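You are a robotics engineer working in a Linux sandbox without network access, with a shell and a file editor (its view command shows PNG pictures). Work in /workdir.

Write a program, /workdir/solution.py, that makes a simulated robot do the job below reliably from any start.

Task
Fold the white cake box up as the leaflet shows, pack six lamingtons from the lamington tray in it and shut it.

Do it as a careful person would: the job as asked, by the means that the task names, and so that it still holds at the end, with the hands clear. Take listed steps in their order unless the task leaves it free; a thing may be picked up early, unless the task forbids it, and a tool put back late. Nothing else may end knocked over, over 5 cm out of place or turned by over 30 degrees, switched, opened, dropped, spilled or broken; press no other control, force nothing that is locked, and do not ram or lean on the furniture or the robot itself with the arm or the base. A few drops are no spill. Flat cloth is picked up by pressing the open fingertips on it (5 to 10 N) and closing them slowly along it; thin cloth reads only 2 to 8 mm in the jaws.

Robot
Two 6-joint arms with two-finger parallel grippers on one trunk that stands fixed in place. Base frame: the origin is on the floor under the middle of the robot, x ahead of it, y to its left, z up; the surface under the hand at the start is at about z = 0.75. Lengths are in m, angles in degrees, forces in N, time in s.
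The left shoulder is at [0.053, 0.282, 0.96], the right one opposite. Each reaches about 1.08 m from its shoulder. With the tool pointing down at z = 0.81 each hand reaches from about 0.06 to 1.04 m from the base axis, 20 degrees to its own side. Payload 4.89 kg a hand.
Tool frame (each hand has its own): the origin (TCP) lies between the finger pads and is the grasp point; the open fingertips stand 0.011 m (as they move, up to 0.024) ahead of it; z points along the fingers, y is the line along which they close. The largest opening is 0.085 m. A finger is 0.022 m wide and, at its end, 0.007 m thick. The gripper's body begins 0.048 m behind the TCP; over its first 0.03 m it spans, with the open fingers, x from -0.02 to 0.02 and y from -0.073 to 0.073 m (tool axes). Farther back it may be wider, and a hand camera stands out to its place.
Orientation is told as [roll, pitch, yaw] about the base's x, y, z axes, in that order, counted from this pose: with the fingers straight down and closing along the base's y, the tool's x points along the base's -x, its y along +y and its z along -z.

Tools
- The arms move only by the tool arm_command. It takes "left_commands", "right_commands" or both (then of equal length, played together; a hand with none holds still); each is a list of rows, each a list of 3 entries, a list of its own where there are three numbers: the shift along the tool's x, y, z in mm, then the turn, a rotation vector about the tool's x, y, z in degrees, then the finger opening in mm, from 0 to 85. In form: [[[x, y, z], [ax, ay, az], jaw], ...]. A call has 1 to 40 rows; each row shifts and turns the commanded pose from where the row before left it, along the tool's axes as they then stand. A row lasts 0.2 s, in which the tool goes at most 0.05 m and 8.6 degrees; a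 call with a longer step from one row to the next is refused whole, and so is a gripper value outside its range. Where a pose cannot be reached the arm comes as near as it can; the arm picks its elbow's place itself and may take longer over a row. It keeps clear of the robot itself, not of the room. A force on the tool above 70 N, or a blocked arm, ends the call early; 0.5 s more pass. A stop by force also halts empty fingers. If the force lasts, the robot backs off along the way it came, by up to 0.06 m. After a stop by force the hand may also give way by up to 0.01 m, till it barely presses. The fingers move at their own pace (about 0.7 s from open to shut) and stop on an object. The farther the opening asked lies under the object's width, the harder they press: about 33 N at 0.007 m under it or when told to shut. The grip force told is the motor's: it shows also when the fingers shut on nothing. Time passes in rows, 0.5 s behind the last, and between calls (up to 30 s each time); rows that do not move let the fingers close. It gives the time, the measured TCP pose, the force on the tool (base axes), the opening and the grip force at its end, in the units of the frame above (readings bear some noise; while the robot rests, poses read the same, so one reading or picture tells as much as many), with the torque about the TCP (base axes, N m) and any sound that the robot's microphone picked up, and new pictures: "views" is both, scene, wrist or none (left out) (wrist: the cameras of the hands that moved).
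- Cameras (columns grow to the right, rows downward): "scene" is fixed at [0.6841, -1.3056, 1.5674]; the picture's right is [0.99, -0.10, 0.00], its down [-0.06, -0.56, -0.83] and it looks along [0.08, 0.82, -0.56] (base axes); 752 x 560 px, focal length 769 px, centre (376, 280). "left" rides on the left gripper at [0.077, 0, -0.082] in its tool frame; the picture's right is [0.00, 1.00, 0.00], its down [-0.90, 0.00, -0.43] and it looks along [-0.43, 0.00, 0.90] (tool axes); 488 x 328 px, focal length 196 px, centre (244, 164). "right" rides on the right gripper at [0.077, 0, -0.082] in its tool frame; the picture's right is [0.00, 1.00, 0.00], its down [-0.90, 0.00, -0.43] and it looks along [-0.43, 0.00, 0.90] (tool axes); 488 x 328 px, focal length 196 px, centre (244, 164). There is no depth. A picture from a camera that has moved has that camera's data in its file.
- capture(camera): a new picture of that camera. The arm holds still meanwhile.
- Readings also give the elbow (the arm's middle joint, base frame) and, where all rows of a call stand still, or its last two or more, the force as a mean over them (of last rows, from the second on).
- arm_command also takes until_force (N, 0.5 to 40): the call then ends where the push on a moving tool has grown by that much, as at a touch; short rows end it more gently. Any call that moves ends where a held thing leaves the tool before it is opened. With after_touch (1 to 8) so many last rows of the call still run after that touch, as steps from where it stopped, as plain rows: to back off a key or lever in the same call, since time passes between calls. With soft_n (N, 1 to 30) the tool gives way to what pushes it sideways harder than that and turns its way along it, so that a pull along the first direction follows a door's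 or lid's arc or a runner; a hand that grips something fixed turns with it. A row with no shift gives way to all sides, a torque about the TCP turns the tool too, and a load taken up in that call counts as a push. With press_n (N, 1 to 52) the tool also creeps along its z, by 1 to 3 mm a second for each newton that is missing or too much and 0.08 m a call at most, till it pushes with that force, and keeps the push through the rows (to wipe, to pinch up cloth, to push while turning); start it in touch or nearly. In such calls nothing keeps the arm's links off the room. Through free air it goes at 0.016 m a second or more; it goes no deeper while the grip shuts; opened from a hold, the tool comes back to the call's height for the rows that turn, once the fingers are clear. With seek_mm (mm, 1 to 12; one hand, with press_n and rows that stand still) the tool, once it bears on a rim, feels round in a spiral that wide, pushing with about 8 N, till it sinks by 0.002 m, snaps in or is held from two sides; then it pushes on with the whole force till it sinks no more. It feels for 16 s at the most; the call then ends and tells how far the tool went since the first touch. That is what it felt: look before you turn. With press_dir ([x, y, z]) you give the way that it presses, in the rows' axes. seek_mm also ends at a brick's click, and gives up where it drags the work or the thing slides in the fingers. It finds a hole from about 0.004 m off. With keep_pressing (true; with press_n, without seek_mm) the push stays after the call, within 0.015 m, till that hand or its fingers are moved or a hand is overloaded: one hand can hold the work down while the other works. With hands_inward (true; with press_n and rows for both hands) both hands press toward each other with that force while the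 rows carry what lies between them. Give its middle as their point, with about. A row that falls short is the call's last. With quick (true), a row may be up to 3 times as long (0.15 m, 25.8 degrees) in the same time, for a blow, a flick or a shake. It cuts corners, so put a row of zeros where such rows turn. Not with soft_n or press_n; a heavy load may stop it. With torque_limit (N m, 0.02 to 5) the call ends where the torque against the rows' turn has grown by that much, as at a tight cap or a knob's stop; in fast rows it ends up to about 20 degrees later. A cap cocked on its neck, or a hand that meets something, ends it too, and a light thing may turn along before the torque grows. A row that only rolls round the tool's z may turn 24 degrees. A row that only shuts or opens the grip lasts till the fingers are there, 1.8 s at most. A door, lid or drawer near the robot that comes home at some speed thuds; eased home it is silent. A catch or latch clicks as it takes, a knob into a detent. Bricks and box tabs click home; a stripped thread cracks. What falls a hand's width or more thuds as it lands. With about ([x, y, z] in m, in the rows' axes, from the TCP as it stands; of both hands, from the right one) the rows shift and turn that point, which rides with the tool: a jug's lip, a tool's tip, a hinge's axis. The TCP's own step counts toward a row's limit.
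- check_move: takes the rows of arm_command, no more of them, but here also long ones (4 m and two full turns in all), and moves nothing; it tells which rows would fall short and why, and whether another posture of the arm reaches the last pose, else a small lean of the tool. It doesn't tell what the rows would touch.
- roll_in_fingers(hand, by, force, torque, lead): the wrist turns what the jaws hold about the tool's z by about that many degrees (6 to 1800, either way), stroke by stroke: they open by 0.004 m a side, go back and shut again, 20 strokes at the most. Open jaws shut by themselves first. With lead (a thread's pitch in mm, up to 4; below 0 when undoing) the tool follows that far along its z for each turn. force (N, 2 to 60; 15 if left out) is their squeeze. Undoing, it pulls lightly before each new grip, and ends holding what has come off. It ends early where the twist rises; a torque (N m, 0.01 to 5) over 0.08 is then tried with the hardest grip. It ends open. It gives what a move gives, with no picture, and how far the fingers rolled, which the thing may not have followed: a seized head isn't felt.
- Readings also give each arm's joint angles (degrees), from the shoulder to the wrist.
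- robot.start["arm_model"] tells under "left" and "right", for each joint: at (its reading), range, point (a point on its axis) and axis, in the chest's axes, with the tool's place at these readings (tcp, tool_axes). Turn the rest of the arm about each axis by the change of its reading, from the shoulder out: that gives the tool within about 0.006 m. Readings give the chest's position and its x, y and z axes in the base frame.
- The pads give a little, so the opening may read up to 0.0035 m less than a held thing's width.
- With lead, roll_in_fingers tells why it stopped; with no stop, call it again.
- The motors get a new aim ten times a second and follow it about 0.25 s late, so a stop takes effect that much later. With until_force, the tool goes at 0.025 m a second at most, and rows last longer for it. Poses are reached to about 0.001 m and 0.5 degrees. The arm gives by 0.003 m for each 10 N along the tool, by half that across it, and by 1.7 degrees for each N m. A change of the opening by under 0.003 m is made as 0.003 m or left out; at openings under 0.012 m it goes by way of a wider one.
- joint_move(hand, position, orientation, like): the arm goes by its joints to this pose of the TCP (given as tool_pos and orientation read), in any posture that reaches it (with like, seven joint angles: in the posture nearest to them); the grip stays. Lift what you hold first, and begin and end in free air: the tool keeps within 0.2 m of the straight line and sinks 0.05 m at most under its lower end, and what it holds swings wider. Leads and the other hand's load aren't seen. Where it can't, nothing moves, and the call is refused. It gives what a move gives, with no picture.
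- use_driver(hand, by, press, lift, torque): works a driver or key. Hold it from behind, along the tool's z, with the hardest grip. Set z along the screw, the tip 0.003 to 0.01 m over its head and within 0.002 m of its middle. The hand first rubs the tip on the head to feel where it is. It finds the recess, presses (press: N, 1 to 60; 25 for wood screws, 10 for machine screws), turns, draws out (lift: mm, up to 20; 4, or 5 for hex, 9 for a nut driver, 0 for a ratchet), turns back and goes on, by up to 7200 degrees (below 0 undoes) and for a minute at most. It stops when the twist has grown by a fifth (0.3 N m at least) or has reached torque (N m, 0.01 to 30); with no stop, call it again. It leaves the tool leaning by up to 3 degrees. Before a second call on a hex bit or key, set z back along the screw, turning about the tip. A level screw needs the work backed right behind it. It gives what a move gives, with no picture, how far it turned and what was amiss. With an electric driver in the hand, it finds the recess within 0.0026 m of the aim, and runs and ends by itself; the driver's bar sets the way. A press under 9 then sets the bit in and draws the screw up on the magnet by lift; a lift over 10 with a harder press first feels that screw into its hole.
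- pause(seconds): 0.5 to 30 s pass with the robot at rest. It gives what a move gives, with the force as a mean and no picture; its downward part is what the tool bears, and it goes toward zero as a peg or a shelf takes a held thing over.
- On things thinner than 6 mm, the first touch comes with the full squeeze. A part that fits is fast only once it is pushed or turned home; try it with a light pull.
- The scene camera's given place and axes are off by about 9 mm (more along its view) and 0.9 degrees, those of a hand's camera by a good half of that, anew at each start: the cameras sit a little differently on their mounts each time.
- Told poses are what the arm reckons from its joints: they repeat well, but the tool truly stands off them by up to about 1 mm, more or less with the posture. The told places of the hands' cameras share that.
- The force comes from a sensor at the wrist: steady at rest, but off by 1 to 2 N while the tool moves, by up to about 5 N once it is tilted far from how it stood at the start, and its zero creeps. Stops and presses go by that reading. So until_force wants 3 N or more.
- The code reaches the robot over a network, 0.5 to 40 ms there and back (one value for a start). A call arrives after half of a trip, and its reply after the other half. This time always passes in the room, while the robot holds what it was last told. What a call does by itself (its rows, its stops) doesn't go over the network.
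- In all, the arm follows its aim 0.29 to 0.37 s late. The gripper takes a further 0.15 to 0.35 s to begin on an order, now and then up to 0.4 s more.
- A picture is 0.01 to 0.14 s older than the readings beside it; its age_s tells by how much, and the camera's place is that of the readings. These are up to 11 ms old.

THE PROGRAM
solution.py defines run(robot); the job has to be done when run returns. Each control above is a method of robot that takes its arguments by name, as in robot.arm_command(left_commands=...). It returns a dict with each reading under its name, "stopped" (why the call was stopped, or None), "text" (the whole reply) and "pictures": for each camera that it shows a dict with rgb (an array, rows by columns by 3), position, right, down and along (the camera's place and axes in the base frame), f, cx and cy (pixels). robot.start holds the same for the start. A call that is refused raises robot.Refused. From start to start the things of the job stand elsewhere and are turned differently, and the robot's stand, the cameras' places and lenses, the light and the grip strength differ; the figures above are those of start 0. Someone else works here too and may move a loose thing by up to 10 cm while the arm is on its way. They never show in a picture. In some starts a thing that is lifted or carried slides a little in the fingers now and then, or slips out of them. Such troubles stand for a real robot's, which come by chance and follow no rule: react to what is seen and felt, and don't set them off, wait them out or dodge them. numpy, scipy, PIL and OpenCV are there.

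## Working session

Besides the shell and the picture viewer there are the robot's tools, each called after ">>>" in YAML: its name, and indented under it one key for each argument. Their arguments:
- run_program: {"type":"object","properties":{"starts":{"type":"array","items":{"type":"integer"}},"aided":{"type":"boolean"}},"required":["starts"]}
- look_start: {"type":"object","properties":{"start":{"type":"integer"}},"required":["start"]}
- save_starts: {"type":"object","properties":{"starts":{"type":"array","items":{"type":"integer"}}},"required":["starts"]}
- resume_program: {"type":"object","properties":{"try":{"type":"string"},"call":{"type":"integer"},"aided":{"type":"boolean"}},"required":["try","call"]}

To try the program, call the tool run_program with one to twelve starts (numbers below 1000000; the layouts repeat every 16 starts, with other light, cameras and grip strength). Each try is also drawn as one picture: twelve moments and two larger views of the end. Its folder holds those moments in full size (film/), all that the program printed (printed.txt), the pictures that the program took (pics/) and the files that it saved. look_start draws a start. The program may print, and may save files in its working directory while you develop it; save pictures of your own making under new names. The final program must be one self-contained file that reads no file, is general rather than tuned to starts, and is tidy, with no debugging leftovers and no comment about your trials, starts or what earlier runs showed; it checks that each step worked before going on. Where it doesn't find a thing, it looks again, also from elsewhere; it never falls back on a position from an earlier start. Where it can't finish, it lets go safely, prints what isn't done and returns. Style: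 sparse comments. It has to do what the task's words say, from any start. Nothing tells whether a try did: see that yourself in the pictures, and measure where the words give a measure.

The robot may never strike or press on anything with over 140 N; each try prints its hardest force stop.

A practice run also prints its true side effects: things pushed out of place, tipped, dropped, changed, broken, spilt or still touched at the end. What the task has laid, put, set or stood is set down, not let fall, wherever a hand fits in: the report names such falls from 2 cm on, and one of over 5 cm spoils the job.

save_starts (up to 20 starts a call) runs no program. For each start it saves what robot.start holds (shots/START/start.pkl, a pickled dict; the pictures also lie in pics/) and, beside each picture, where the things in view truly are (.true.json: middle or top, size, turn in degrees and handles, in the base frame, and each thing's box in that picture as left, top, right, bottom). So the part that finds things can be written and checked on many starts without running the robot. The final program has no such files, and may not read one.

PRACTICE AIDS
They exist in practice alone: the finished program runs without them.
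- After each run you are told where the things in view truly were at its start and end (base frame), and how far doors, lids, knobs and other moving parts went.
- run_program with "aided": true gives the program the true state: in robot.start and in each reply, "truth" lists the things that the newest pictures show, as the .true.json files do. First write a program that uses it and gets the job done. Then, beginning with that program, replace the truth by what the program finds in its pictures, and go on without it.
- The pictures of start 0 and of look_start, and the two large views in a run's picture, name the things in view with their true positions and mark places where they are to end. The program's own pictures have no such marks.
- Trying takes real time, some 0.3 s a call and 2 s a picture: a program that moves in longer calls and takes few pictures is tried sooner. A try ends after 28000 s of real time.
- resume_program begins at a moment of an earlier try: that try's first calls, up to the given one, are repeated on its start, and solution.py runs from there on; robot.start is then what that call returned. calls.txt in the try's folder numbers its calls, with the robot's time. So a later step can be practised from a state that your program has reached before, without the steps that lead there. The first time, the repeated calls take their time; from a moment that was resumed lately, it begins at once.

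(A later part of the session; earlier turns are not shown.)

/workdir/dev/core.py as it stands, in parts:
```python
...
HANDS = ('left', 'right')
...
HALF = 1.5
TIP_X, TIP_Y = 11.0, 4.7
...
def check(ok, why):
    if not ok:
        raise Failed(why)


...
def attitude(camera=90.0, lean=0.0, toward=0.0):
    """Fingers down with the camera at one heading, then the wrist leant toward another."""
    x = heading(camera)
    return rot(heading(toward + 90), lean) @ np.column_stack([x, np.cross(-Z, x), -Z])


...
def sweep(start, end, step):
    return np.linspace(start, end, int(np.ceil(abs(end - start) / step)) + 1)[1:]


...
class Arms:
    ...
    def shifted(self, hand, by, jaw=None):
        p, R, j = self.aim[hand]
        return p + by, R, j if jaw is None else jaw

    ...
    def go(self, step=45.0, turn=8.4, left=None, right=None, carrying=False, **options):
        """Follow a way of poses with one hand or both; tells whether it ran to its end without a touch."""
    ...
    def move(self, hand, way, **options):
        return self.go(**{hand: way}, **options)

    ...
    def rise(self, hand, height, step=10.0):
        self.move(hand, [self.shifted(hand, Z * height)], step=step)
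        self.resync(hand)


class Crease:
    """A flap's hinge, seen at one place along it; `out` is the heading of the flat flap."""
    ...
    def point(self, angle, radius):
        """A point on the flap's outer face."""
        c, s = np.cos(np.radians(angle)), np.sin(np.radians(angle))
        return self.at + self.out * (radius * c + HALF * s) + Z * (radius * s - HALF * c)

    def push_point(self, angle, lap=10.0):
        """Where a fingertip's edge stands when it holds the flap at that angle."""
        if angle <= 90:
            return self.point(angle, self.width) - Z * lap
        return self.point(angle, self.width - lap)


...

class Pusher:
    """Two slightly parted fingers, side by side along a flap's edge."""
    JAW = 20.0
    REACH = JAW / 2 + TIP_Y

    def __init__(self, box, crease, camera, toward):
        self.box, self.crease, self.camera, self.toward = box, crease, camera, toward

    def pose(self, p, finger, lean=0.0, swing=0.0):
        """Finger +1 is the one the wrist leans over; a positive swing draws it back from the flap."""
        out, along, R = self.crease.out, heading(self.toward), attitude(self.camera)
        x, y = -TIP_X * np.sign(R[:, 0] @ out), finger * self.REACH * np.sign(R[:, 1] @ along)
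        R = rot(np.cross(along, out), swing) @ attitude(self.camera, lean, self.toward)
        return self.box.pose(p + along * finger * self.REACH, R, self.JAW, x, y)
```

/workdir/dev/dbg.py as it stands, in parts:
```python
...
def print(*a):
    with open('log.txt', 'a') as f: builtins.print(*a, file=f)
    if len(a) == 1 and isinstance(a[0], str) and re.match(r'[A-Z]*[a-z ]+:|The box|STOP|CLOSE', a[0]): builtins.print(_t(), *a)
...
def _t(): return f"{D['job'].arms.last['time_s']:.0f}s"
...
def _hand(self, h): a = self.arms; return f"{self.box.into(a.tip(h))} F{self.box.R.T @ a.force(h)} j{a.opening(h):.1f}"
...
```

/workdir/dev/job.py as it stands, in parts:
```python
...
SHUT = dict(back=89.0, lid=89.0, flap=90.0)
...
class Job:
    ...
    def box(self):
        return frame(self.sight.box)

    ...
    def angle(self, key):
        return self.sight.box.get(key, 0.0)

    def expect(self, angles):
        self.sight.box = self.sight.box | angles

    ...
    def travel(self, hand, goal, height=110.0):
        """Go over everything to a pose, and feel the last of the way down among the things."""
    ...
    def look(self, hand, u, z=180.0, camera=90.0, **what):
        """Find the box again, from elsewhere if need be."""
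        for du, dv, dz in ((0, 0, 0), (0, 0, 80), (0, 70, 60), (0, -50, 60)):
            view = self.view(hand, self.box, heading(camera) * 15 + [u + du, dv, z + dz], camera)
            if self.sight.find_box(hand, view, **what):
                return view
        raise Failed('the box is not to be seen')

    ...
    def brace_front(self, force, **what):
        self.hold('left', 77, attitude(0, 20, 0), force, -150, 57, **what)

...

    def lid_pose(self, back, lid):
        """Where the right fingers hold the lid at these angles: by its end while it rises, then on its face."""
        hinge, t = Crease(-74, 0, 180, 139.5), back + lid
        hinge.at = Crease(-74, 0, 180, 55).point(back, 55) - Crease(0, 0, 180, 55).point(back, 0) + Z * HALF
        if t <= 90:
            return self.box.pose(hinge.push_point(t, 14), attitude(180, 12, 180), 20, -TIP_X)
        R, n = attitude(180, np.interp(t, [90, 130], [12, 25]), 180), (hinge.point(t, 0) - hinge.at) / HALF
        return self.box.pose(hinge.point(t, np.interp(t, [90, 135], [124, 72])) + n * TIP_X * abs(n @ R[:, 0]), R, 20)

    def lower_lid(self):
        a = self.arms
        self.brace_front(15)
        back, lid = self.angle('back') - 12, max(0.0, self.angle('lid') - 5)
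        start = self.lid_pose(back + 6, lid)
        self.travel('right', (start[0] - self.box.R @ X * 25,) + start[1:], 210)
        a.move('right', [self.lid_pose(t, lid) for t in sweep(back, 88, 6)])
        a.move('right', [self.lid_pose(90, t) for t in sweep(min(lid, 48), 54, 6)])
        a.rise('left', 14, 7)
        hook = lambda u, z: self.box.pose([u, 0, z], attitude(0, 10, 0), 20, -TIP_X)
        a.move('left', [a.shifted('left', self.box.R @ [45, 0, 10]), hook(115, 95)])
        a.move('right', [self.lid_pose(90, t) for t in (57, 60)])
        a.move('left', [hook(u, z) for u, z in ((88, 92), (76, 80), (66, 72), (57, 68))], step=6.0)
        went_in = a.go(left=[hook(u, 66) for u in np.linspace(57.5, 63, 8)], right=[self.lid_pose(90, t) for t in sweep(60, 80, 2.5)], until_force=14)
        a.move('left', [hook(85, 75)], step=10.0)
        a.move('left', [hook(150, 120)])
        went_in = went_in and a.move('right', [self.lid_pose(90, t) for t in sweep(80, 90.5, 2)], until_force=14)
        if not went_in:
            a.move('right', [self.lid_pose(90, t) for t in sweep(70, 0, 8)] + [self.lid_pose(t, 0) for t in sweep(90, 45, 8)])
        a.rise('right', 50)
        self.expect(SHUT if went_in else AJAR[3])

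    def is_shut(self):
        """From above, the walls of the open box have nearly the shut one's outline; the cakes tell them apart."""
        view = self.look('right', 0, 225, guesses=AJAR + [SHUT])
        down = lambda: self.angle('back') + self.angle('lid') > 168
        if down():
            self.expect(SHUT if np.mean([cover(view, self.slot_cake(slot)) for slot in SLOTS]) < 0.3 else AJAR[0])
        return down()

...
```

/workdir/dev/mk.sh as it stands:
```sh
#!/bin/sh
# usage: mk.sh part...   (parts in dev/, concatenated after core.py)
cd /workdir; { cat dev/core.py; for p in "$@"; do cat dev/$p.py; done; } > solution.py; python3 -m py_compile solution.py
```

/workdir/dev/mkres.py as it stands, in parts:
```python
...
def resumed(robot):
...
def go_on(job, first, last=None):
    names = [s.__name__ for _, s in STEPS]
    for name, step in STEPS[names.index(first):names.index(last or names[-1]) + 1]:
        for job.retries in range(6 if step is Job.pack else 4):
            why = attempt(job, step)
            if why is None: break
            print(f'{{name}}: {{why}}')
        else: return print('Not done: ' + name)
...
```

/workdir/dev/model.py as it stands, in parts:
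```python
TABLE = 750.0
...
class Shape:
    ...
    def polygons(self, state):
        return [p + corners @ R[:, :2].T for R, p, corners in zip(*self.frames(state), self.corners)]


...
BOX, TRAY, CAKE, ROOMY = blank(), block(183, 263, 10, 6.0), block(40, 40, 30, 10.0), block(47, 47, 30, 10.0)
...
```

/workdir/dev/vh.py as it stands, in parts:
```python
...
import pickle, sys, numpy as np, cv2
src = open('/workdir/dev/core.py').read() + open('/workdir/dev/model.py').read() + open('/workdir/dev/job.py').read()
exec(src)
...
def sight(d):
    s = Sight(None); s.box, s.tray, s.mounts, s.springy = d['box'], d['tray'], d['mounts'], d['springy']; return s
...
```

```bash
cd /workdir && cut -c1-150 runs/055_start3/log.txt; ls runs/055_start3; tail -90 runs/055_start3/calls.txt | cut -c1-60 | sed -n 15,50p
```

```text
== shut
712s #1 r box 710 -83 89.3 sh0.74 err[ 3.4  0.9 -0.7] back=27 flap=59 lid=-0
716s #2 r box 710 -85 89.6 sh0.69 err[ 3.  -1.  -0.4] back=25/28 lid=3/-1
721s #3 r box 710 -85 89.7 sh0.73 err[ 3.  -0.9 -0.3] back=25 lid=3/-1
  749s force r [-2.8 -2.  65.8] F[-0.5  0.8 10.8] j20.3
754s #4 r box 711 -80 89.3 sh0.68 err[ 3.2  1.6 -0.7] back=50 flap=59/50 lid=47/48
shutting the lid: the lid did not stay shut
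== shut
764s #5 r box 711 -80 89.4 sh0.70 err[ 3.2  1.5 -0.6] back=50 flap=59/50 lid=47/48
768s #6 r box 710 -82 88.6 sh0.59 err[ 2.3  0.3 -1.4] back=45/41 lid=43/40
774s #7 r box 711 -82 89.4 sh0.69 err[ 2.5 -0.2 -0.6] back=39 lid=42/40
  781s force r [-43.7  -2.5 142.6] F[-25.5   0.9  30.6] j21.6
STOP stopped in row 3 (right hand): the force on the tool passed its limit at 87 N (the readings are from after the stop); the commanded pose is now t
shutting the lid: stopped in row 3 (right hand): the force on the tool passed its limit at 87 N (the readings are from after the stop); the commanded 
== shut
792s #8 r box 715 -72 90.8 sh0.62 err[ 2.6  1.8 -0.2] back=50 flap=59/50 lid=46/47
795s #9 r box 717 -75 90.1 sh0.58 err[ 4.6 -0.7 -0.9] back=40/41 lid=53/40
800s #10 r box 716 -74 90.0 sh0.59 err[ 4.4  0.1 -1. ] back=39 lid=54/40
  809s force r [-40.4  -3.9 133. ] F[-35.8   3.8  47. ] j25.5
STOP stopped in row 1 (right hand): the force on the tool passed its limit at 76 N (the readings are from after the stop); the commanded pose is now t
shutting the lid: stopped in row 1 (right hand): the force on the tool passed its limit at 76 N (the readings are from after the stop); the commanded 
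== shut
819s #11 r box 724 -58 94.0 sh0.57 err[5.6 2.4 0. ] back=48 flap=59/50 lid=49/47
822s #12 r box 722 -59 93.5 sh0.64 err[ 3.7  1.3 -0.5] back=41/41 lid=41/40
828s #13 r LOST 722 -59 93.5 sh0.43 err[ 3.7  1.3 -0.5] back=41/36 lid=41/34
830s #14 r LOST 722 -59 93.5 sh0.39 err[ 3.7  1.3 -0.5] back=41 lid=41/34
832s #15 r box 718 -58 94.5 sh0.60 err[0.4 1.6 0.5] back=32/36 lid=41/34
845s #16 r box 713 -84 89.2 sh0.64 err[ 4.4  0.8 -0.8] back=33/37 lid=39/35
851s #17 r LOST 713 -84 89.2 sh0.34 err[ 4.4  0.8 -0.8] back=33/41 lid=39/53
853s #18 r box 713 -84 88.9 sh0.64 err[ 4.3  1.  -1.1] back=41/42 lid=48/46
860s #19 r box 713 -84 88.7 sh0.56 err[ 4.   0.9 -1.3] back=41 lid=48/54
  869s force r [-41.5  -3.3 137.3] F[-29.    2.2  38.5] j22.9
STOP stopped in row 2 (right hand): the force on the tool passed its limit at 80 N (the readings are from after the stop); the commanded pose is now t
shutting the lid: stopped in row 2 (right hand): the force on the tool passed its limit at 80 N (the readings are from after the stop); the commanded 
Not done: shutting the lid
calls.txt
film
film.png
find_001.pkl
find_002.pkl
find_003.pkl
find_004.pkl
find_005.pkl
find_006.pkl
find_007.pkl
find_008.pkl
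find_009.pkl
find_010.pkl
find_011.pkl
find_012.pkl
find_013.pkl
find_014.pkl
find_015.pkl
find_016.pkl
find_017.pkl
find_018.pkl
find_019.pkl
log.txt
look_001.pkl
look_002.pkl
look_003.pkl
look_004.pkl
look_005.pkl
look_006.pkl
look_007.pkl
look_008.pkl
look_009.pkl
look_010.pkl
look_011.pkl
look_012.pkl
look_013.pkl
look_014.pkl
look_015.pkl
look_016.pkl
look_017.pkl
look_018.pkl
look_019.pkl
pics
printed.txt
solution.py
359 731.6 s arm_command
360 734.1 s arm_command
361 735.2 s arm_command
362 736.7 s arm_command
363 737.8 s arm_command
364 741.1 s arm_command
365 742.2 s arm_command
366 744.5 s arm_command
367 745.8 s arm_command
368 746.9 s arm_command
369 748.8 s arm_command
370 750.5 s arm_command
371 754.0 s arm_command
372 754.0 s capture
373 756.7 s arm_command
374 759.8 s arm_command
375 763.7 s arm_command
376 763.7 s capture
377 767.8 s arm_command
378 767.8 s capture
379 771.5 s arm_command
380 773.5 s arm_command
381 773.5 s capture
382 775.0 s arm_command
383 778.4 s arm_command
384 781.3 s arm_command
385 782.5 s arm_command
386 784.0 s arm_command
387 787.6 s arm_command
388 791.5 s arm_command
389 791.5 s capture
390 794.8 s arm_command
391 794.8 s capture
392 798.3 s arm_command
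393 800.1 s arm_command
394 800.1 s capture
```

View /workdir/runs/055_start3/film.png

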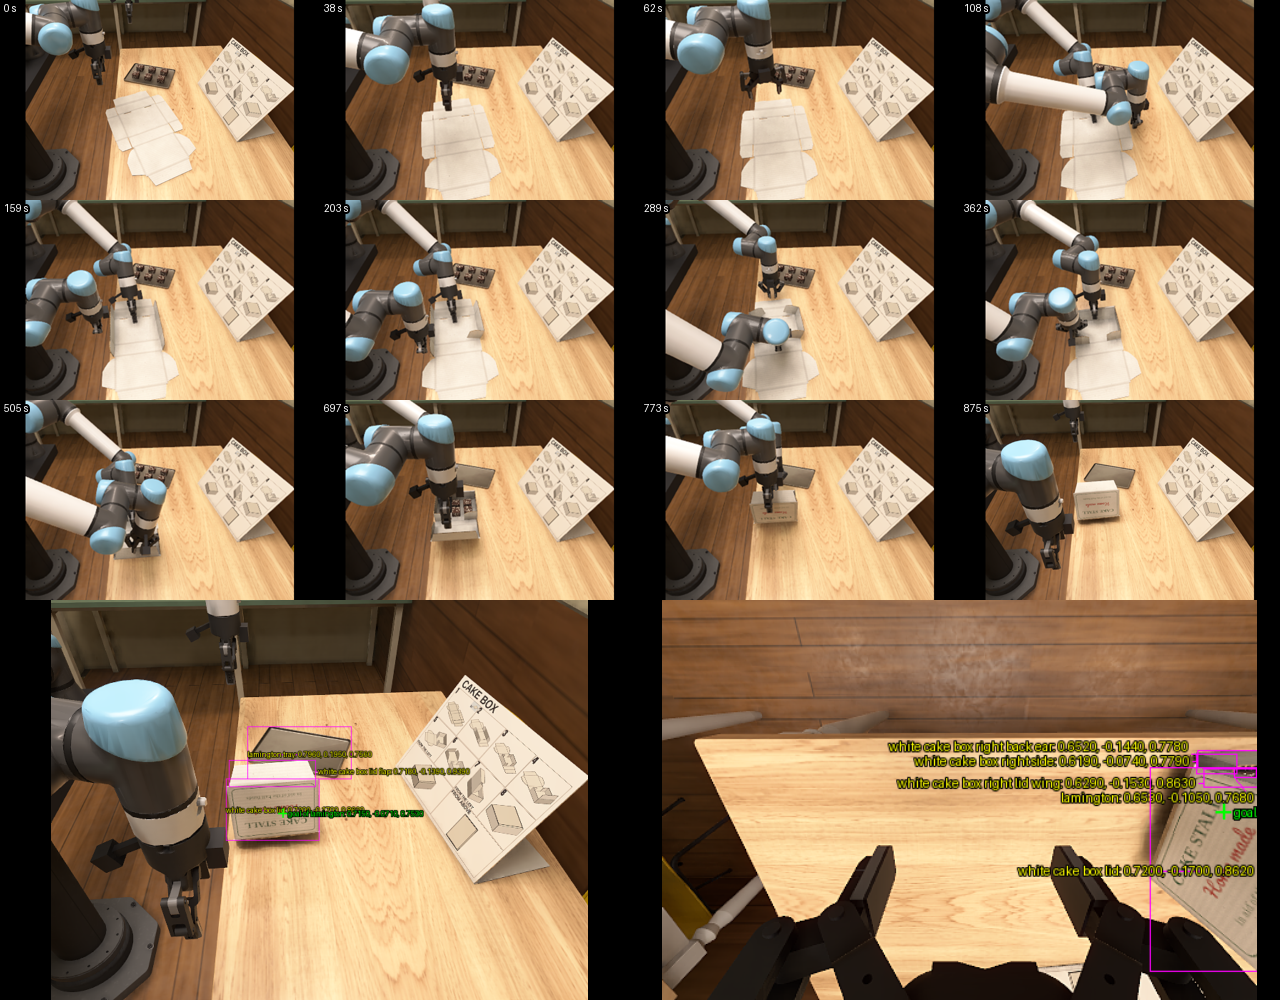

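```bash
cd /workdir && python3 - <<'E'
p='/workdir/dev/job.py'; s=open(p).read()
def rep(a,b):
    global s
    assert s.count(a)==1,(s.count(a),a)
    s=s.replace(a,b)
a=s.index("    def lid_pose("); b=s.index("    def is_shut(")
s=s[:a]+'''    def lid_pose(self, back, lid):
        """Where the right fingers hold a fresh lid at these angles: by its end while it rises, then on its face."""
        hinge, t = lid_hinge(back), back + lid
        if t <= 90:
            return self.box.pose(hinge.push_point(t, 14), attitude(180, 12, 180), 20, -TIP_X)
        R, n = attitude(180, np.interp(t, [90, 130], [12, 25]), 180), (hinge.point(t, 0) - hinge.at) / HALF
        return self.box.pose(hinge.point(t, np.interp(t, [90, 135], [124, 72])) + n * TIP_X * abs(n @ R[:, 0]), R, 20)

    def slack_lid_pose(self, back, lid):
        """A lid that has sprung open bends too soon, so one finger keeps the back wall up by its top."""
        t = back + lid
        jaw, sink = np.interp(t, [110, 140], [0, 60]), np.interp(t, [125, 140], [0, 4]) * (back > 85)
        return self.box.pose(lid_hinge(back).point(t, 9) - Z * sink, attitude(90, min(45.0, 180 - t), 180), jaw, y=-jaw / 2 - 2.5)

    def lower_lid(self):
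        """The right hand swings the lid over; the left braces the box, then tucks the flap in."""
        a = self.arms
        self.brace_front(15)
        pose = self.lid_pose if self.angle('lid') < 25 else self.slack_lid_pose
        back, lid = self.angle('back') - 6, np.clip(self.angle('lid') - 5, 0, 48)
        start = pose(back, lid)
        self.travel('right', (start[0] - self.box.R @ X * 35,) + start[1:], 210)
        way = [start] + [pose(t, lid) for t in sweep(back, 88, 6)] + [pose(90, t) for t in sweep(lid, 54, 6)]
        check(a.move('right', way, until_force=25), 'the lid jammed')
        a.rise('left', 14, 7)
        hook = lambda u, z: self.box.pose([u, 0, z], attitude(0, 10, 0), 20, -TIP_X)
        a.move('left', [a.shifted('left', self.box.R @ [45, 0, 10]), hook(115, 95)])
        a.move('right', [pose(90, t) for t in (57, 60)])
        a.move('left', [hook(u, z) for u, z in ((88, 92), (76, 80), (66, 72), (57, 68))], step=6.0)
        went_in = a.go(left=[hook(u, 66) for u in np.linspace(57.5, 63, 8)], right=[pose(90, t) for t in sweep(60, 80, 2.5)], until_force=14)
        a.move('left', [hook(85, 75)], step=10.0)
        a.move('left', [hook(150, 120)])
        if went_in:
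            a.move('right', [pose(90, t) for t in sweep(80, 90.5, 2)], until_force=14)
        a.rise('right', 160, 25)
        self.expect(SHUT)

'''+s[b:]
rep('''        """Find the box again, from elsewhere if need be."""
''','''        """Find the box again, from elsewhere if need be."""
        z = max(z, np.vstack(BOX.polygons(self.sight.box))[:, 2].max() - TABLE + 40)
''')
open(p,'w').write(s)
p='/workdir/dev/core.py'; s=open(p).read()
rep('''class Pusher:''','''def lid_hinge(back):
    hinge = Crease(-74, 0, 180, 139.5)
    hinge.at = hinge.point(back, 55) - hinge.point(back, 0) + hinge.at
    return hinge


class Pusher:''')
open(p,'w').write(s)
E
python3 - <<'E'
exec(open('/workdir/dev/core.py').read())
print(lid_hinge(90).at, Crease(-74, 0, 180, 55).point(90, 55) - Crease(0, 0, 180, 55).point(90, 0) + Z * HALF, lid_hinge(90).point(144,9))
E
cat > dev/x1.py <<'E'
def run(robot):
    job = resumed(robot); a = job.arms
    mv = Arms.go
    def g(self, *x, **k):
        r = mv(self, *x, **k); print('    ', _t(), r, *[h[0] + _hand(job, h) for h in HANDS if k.get(h)]); return r
    Arms.go = g
    go_on(job, 'shut')
E
python3 dev/mkres.py 055_start3 4 x1
```

```text
[-7.40000000e+01  4.19082356e-31  5.65000000e+01] [-7.40000000e+01  4.19082356e-31  5.65000000e+01] [-6.76005249e+01 -7.83709666e-16  6.30035928e+01]
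```

>>> resume_program:
  try: "055_start3"
  call: 374
  aided: true

```text
start 3: the program ran to its end; ended at 820 s after 30 calls; force stops 0; side effects: none; picture: runs/056_start3/film.png
truly, at the start (base frame, m): white cake box middle [0.738, -0.151, 0.751], turned -160.0 degrees; lamington middle [0.782, 0.159, 0.769], turned 67.0 degrees; white cake box inside top [0.739, -0.152, 0.753], turned -160.0 degrees; lamington middle [0.711, 0.187, 0.769], turned 75.0 degrees; lamington middle [0.853, 0.132, 0.769], turned 72.0 degrees; lamington middle [0.809, 0.23, 0.769], turned 73.0 degrees; lamington middle [0.88, 0.203, 0.769], turned 64.0 degrees; lamington middle [0.738, 0.257, 0.769], turned 66.0 degrees; white cake box right front ear middle [0.588, -0.098, 0.751], turned to -0.0 degrees (shut 90.0, open 0.0); white cake box right side middle [0.621, -0.192, 0.751], turned to -0.0 degrees (shut 90.0, open 0.0); white cake box front wall middle [0.704, -0.055, 0.751], turned to -0.0 degrees (shut 90.0, open 0.0); white cake box wall top middle [0.694, -0.026, 0.751], turned to -0.0 degrees (shut 90.0, open 0.0); white cake box inner wall middle [0.684, 0.003, 0.751], turned to -0.0 degrees (shut 90.0, open 0.0); white cake box right back ear middle [0.655, -0.286, 0.751], turned to 0.0 degrees (shut 90.0, open 0.0); white cake box back wall middle [0.773, -0.246, 0.751], turned to -0.0 degrees (shut 90.0, open 0.0); lamington tray middle [0.796, 0.195, 0.756], turned 69.0 degrees
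truly, at the end (base frame, m): white cake box middle [0.709, -0.079, 0.751], turned 180.0 degrees; lamington middle [0.767, -0.11, 0.768], turned 0.0 degrees; white cake box inside top [0.709, -0.081, 0.753], turned 180.0 degrees; lamington middle [0.709, -0.111, 0.768], turned 0.0 degrees; lamington middle [0.651, -0.11, 0.768], turned -1.0 degrees; lamington middle [0.765, -0.06, 0.768], turned 0.0 degrees; lamington middle [0.71, -0.059, 0.768], turned 0.0 degrees; lamington middle [0.652, -0.058, 0.768], turned 0.0 degrees; lamington tray middle [0.796, 0.195, 0.756], turned 69.0 degrees; white cake box wall top middle [0.709, -0.008, 0.807], turned to 87.0 degrees (shut 90.0, open 0.0); white cake box front wall middle [0.709, -0.004, 0.779], turned to 89.5 degrees (shut 90.0, open 0.0); white cake box inner wall middle [0.709, -0.012, 0.78], turned to 92.3 degrees (shut 90.0, open 0.0); white cake box lid flap middle [0.709, -0.015, 0.781], turned to 88.9 degrees (shut 90.0, open 0.0); white cake box right lid wing middle [0.62, -0.081, 0.785], turned to 97.1 degrees (shut 90.0, open 0.0); white cake box right side middle [0.612, -0.078, 0.779], turned to 89.3 degrees (shut 90.0, open 0.0); white cake box lid middle [0.709, -0.084, 0.805], turned to 91.2 degrees (shut 90.0, open 0.0)
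truly, parts that move: white cake box right front ear turns from 90 (shut) to 0 (open) degrees: -0 at the start, -0 to 89.6 on the way, 89.6 at the end; white cake box right side turns from 90 (shut) to 0 (open) degrees: -0 at the start, -0 to 89.4 on the way, 89.3 at the end; white cake box front wall turns from 90 (shut) to 0 (open) degrees: -0 at the start, -0 to 89.6 on the way, 89.5 at the end; white cake box wall top turns from 90 (shut) to 0 (open) degrees: -0 at the start, -0 to 87 on the way, 87 at the end; white cake box inner wall turns from 90 (shut) to 0 (open) degrees: -0 at the start, -0 to 92.3 on the way, 92.3 at the end; white cake box right back ear turns from 90 (shut) to 0 (open) degrees: 0 at the start, 0 to 90 on the way, 89.6 at the end; white cake box back wall turns from 90 (shut) to 0 (open) degrees: -0 at the start, -0 to 90.5 on the way, 89.7 at the end; white cake box lid flap turns from 90 (shut) to 0 (open) degrees: 59.9 at the start, 35.6 to 103.4 on the way, 88.9 at the end
```

```bash
cd /workdir && cut -c1-130 runs/056_start3/log.txt | head -50
```

```text
== shut
     763s True r[  0.4  13.8 225.7] F[ 0.  -0.2 -0.1] j85.3
763s #1 r box 711 -80 89.4 sh0.69 err[ 3.   1.9 -0.6] back=49 flap=59/50 lid=47/48
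     766s True r[-150.6   14.5  238.9] F[ 0.8 -0.5  0.1] j85.3
766s #2 r box 711 -81 89.0 sh0.78 err[ 2.8  0.9 -1. ] back=50/51 lid=50/48
     770s True l[76.2  0.2 66.7] F[ 0.2  0.  -0.2] j0.0
     772s False l[76.3  0.2 57.2] F[ 0.1 -0.3  0.4] j0.0
772s #3 r box 711 -81 88.9 sh0.75 err[ 2.6  0.9 -1.1] back=50 lid=50
     774s True l[76.1  0.1 56.8] F[ 0.3  3.7 18. ] j0.0
     776s True r[-148.9    0.4   69.1] F[ 3.5 -2.7 -0.1] j0.0
     778s True r[-148.3   -0.    50.3] F[ 3.2 -2.5  0.8] j0.0
  783s force r [-43.8  -0.4  80. ] F[-3.4 -0.1  4.4] j60.1
     783s True r[-43.8  -0.4  80. ] F[-3.4 -0.1  4.4] j60.1
     784s True l[77.3  0.2 62.7] F[ 3.3 -0.2 -2.1] j0.0
     786s True l[124.8  -0.2  94.4] F[ 0.3 -0.1 -0.7] j20.0
     787s True r[-39.7  -0.5  75.8] F[ 1.7 -1.2  3.2] j59.5
  790s force l [68.1 -0.1 65.9] F[ 3.7 -1.3 -3.2] j20.0
     790s True l[68.1 -0.1 65.9] F[ 3.7 -1.3 -3.2] j20.0
  793s force r [-34.   -0.6  65.6] F[-1.3 -0.2  7.4] j60.8
     793s True l[74.1  0.3 63.7] F[ 3.4 -0.3 -2. ] j20.0 r[-34.   -0.6  65.6] F[-1.3 -0.2  7.4] j60.8
     794s True l[94.7  0.4 73.9] F[ 0.  -0.2 -0.3] j20.0
     795s True l[160.5   0.1 118.8] F[ 0.7  0.  -0.6] j20.0
  797s force r [-32.1  -0.9  56.8] F[-0.   1.   6.9] j60.1
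     797s True r[-32.1  -0.9  56.8] F[-0.   1.   6.9] j60.1
     799s True r[-32.6  -0.7 214. ] F[0.5 0.  0.1] j59.3
     801s True r[ -0.4  15.6 224.7] F[0.2 0.6 0.5] j85.3
801s #4 r box 713 -77 89.9 sh0.77 err[ 4.3  1.8 -0.1] back=87 flap=90/89 lid=93/91
     806s True r[40.4 -0.8 74.5] F[-0.2  0.2  0.5] j50.4
     808s True r[39.4  0.8 57.6] F[-0.3  0.1  0.5] j50.4
     809s True r[39.3  0.7 97.8] F[0.4 0.5 0.9] j50.4
     813s True r[  0.4  15.  225.2] F[0.8 0.  0.2] j85.3
813s #5 r box 713 -77 89.9 sh0.77 err[ 4.2  2.1 -0.1] back=87 flap=90/89 lid=92/91
     816s True l[155.9  -0.8 158.6] F[ 0.4 -0.1 -0.4] j20.0
     819s True l[306.8  93.7 229.9] F[-0.3 -0.5 -0.1] j85.3 r[-393.8   93.2  230.5] F[-0.1 -0.4  0.5] j85.3
== return_tray
     820s True l[306.8  93.8 229.8] F[-0.5 -0.2  0.2] j85.3 r[-392.4   92.1  230.5] F[0.8 0.4 0.2] j85.3
```

```bash
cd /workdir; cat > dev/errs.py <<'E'
import sys,re,glob,numpy as np
for r in [r for g in sys.argv[1:] for r in sorted(glob.glob('/workdir/runs/'+g))]:
    L=open(r+'/log.txt').read().split('== fold_sides',1)[1].split('== shut')[0]
    o=r.split('/')[-1]
    for h in 'rl':
        E=np.array([[float(x) for x in m.split()] for m in re.findall(r'#\d+ '+h+r' box .*?err\[(.*?)\]',L)])
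        S=[float(x) for x in re.findall(r'#\d+ '+h+r' box .*?sh(\S+)',L)]
        if len(E): o+=f' | {h} mean {E.mean(0).round(1)} sd {E.std(0).round(1)} minsh {min(S)}'
    print(o)
E
python3 dev/errs.py '054*' '050*'; grep -h "mount\|TXT\|force\|CLOSE" runs/054_*/log.txt | grep -v "click\|force r \[-[45]" | cut -c1-140
```

```text
054_start0 | r mean [-0.1 -1.2  0.1] sd [0.7 0.5 0.3] minsh 0.59 | l mean [-0.1  0.4  0. ] sd [0.3 0.5 0.4] minsh 0.67
054_start10 | r mean [-1.3 -0.5  0.3] sd [0.8 0.7 0.3] minsh 0.69 | l mean [-0.8  0.4 -0. ] sd [0.5 0.5 0.2] minsh 0.73
054_start11 | r mean [-1.5  0.1  0.3] sd [1.3 0.8 0.3] minsh 0.6 | l mean [-2.3  0.1  0.5] sd [0.4 0.5 0.3] minsh 0.64
054_start3 | r mean [ 1.4 -0.7 -0. ] sd [1.  0.8 0.3] minsh 0.65 | l mean [ 0.3 -0.1  0.1] sd [0.5 0.7 0.2] minsh 0.77
054_start6 | r mean [-0.  -0.5  0.2] sd [0.6 0.6 0.3] minsh 0.74 | l mean [-0.7  0.3  0.4] sd [0.6 0.5 0.3] minsh 0.67
054_start8 | r mean [-0.7  0.3  0.1] sd [0.8 0.7 0.2] minsh 0.72 | l mean [-0.9  0.7  0.2] sd [0.6 1.  0.2] minsh 0.7
050_start1 | r mean [ 1.  -0.9 -0.3] sd [0.9 0.8 0.3] minsh 0.66 | l mean [ 0.7 -1.7  0.4] sd [1.5 1.9 0.4] minsh 0.61
050_start10 | r mean [-0.7 -0.1  0.1] sd [0.7 0.8 0.4] minsh 0.67 | l mean [0.1 0.8 0.3] sd [0.5 0.6 0.2] minsh 0.8
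050_start11 | r mean [-3.  -0.4  0.9] sd [1.3 1.  0.3] minsh 0.51 | l mean [-2.9 -0.3 -0.8] sd [0.2 1.  0.1] minsh 0.58
050_start12 | r mean [-1.6 -2.5  0. ] sd [2.9 1.6 0.7] minsh 0.49 | l mean [-0.   0.3 -0.4] sd [1.  0.5 0.2] minsh 0.72
050_start8 | r mean [-1.9  0.7  0.6] sd [1.5 1.  0.4] minsh 0.57 | l mean [-0.6  0.6  0.1] sd [0.4 1.5 0.4] minsh 0.68
050_start9 | r mean [ 0.2 -0.7  0.2] sd [1.1 1.  0.3] minsh 0.52 | l mean [ 0.7 -0.6 -0.9] sd [1.3 1.7 0.4] minsh 0.63
mount right [-4.1  0.6  2.6 -0.   0.  -0.1]
mount left [-1.1  1.7  0.3  0.1 -0.  -0.4]
  406s force l [66.9  0.2 57.1] F[ 0.7  4.6 22. ] j0.0
mount right [ 4.  -0.8 10.7 -0.2 -0.2  0.7]
mount left [ 0.2 -2.7  8.9  0.2  0.3  0. ]
  367s force l [67.3  0.3 57.4] F[ 1.7  3.2 20.7] j0.0
mount right [-3.2 -2.7  3.  -0.4  0.4 -0.3]
mount left [ 0.5  3.4  5.2  0.8 -0.1 -0.5]
  79s force r [ -14.3 -165.     2.1] F[  0.  -19.2  -0.1] j19.2
  343s force l [67.3  0.3 57.5] F[ 1.6  4.4 21.5] j0.0
mount right [ -6.3  -1.7 -12.7   0.    0.1   0.3]
mount left [-0.  -1.6 11.3  0.3 -0.2  0. ]
  376s force l [66.7 -0.1 58.3] F[ 1.3  4.  22.8] j0.0
mount right [-3.  -2.5 13.5  0.1  0.8 -0.1]
mount left [-1.9  2.6  0.2 -0.1 -0.1 -0. ]
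CLOSE 12 at 266s
  390s force l [67.2  0.  57.5] F[ 1.   2.7 20.4] j0.0
mount right [-1.3  2.9  2.4 -0.5  0.2 -0.4]
mount left [-5.2 -0.  -3.4 -0.1  0.4 -0.1]
  410s force l [66.6  0.2 57.5] F[ 1.2  5.8 22.4] j0.0
  800s force l [74.7  0.3 63.3] F[ 4.1 -1.2 -2.8] j19.9
  805s force r [-2.2 -0.6 60.9] F[1.1 3.5 3.5] j20.4
```

```bash
cd /workdir && dev/mk.sh model job dbg
```

```text
(no output)
```

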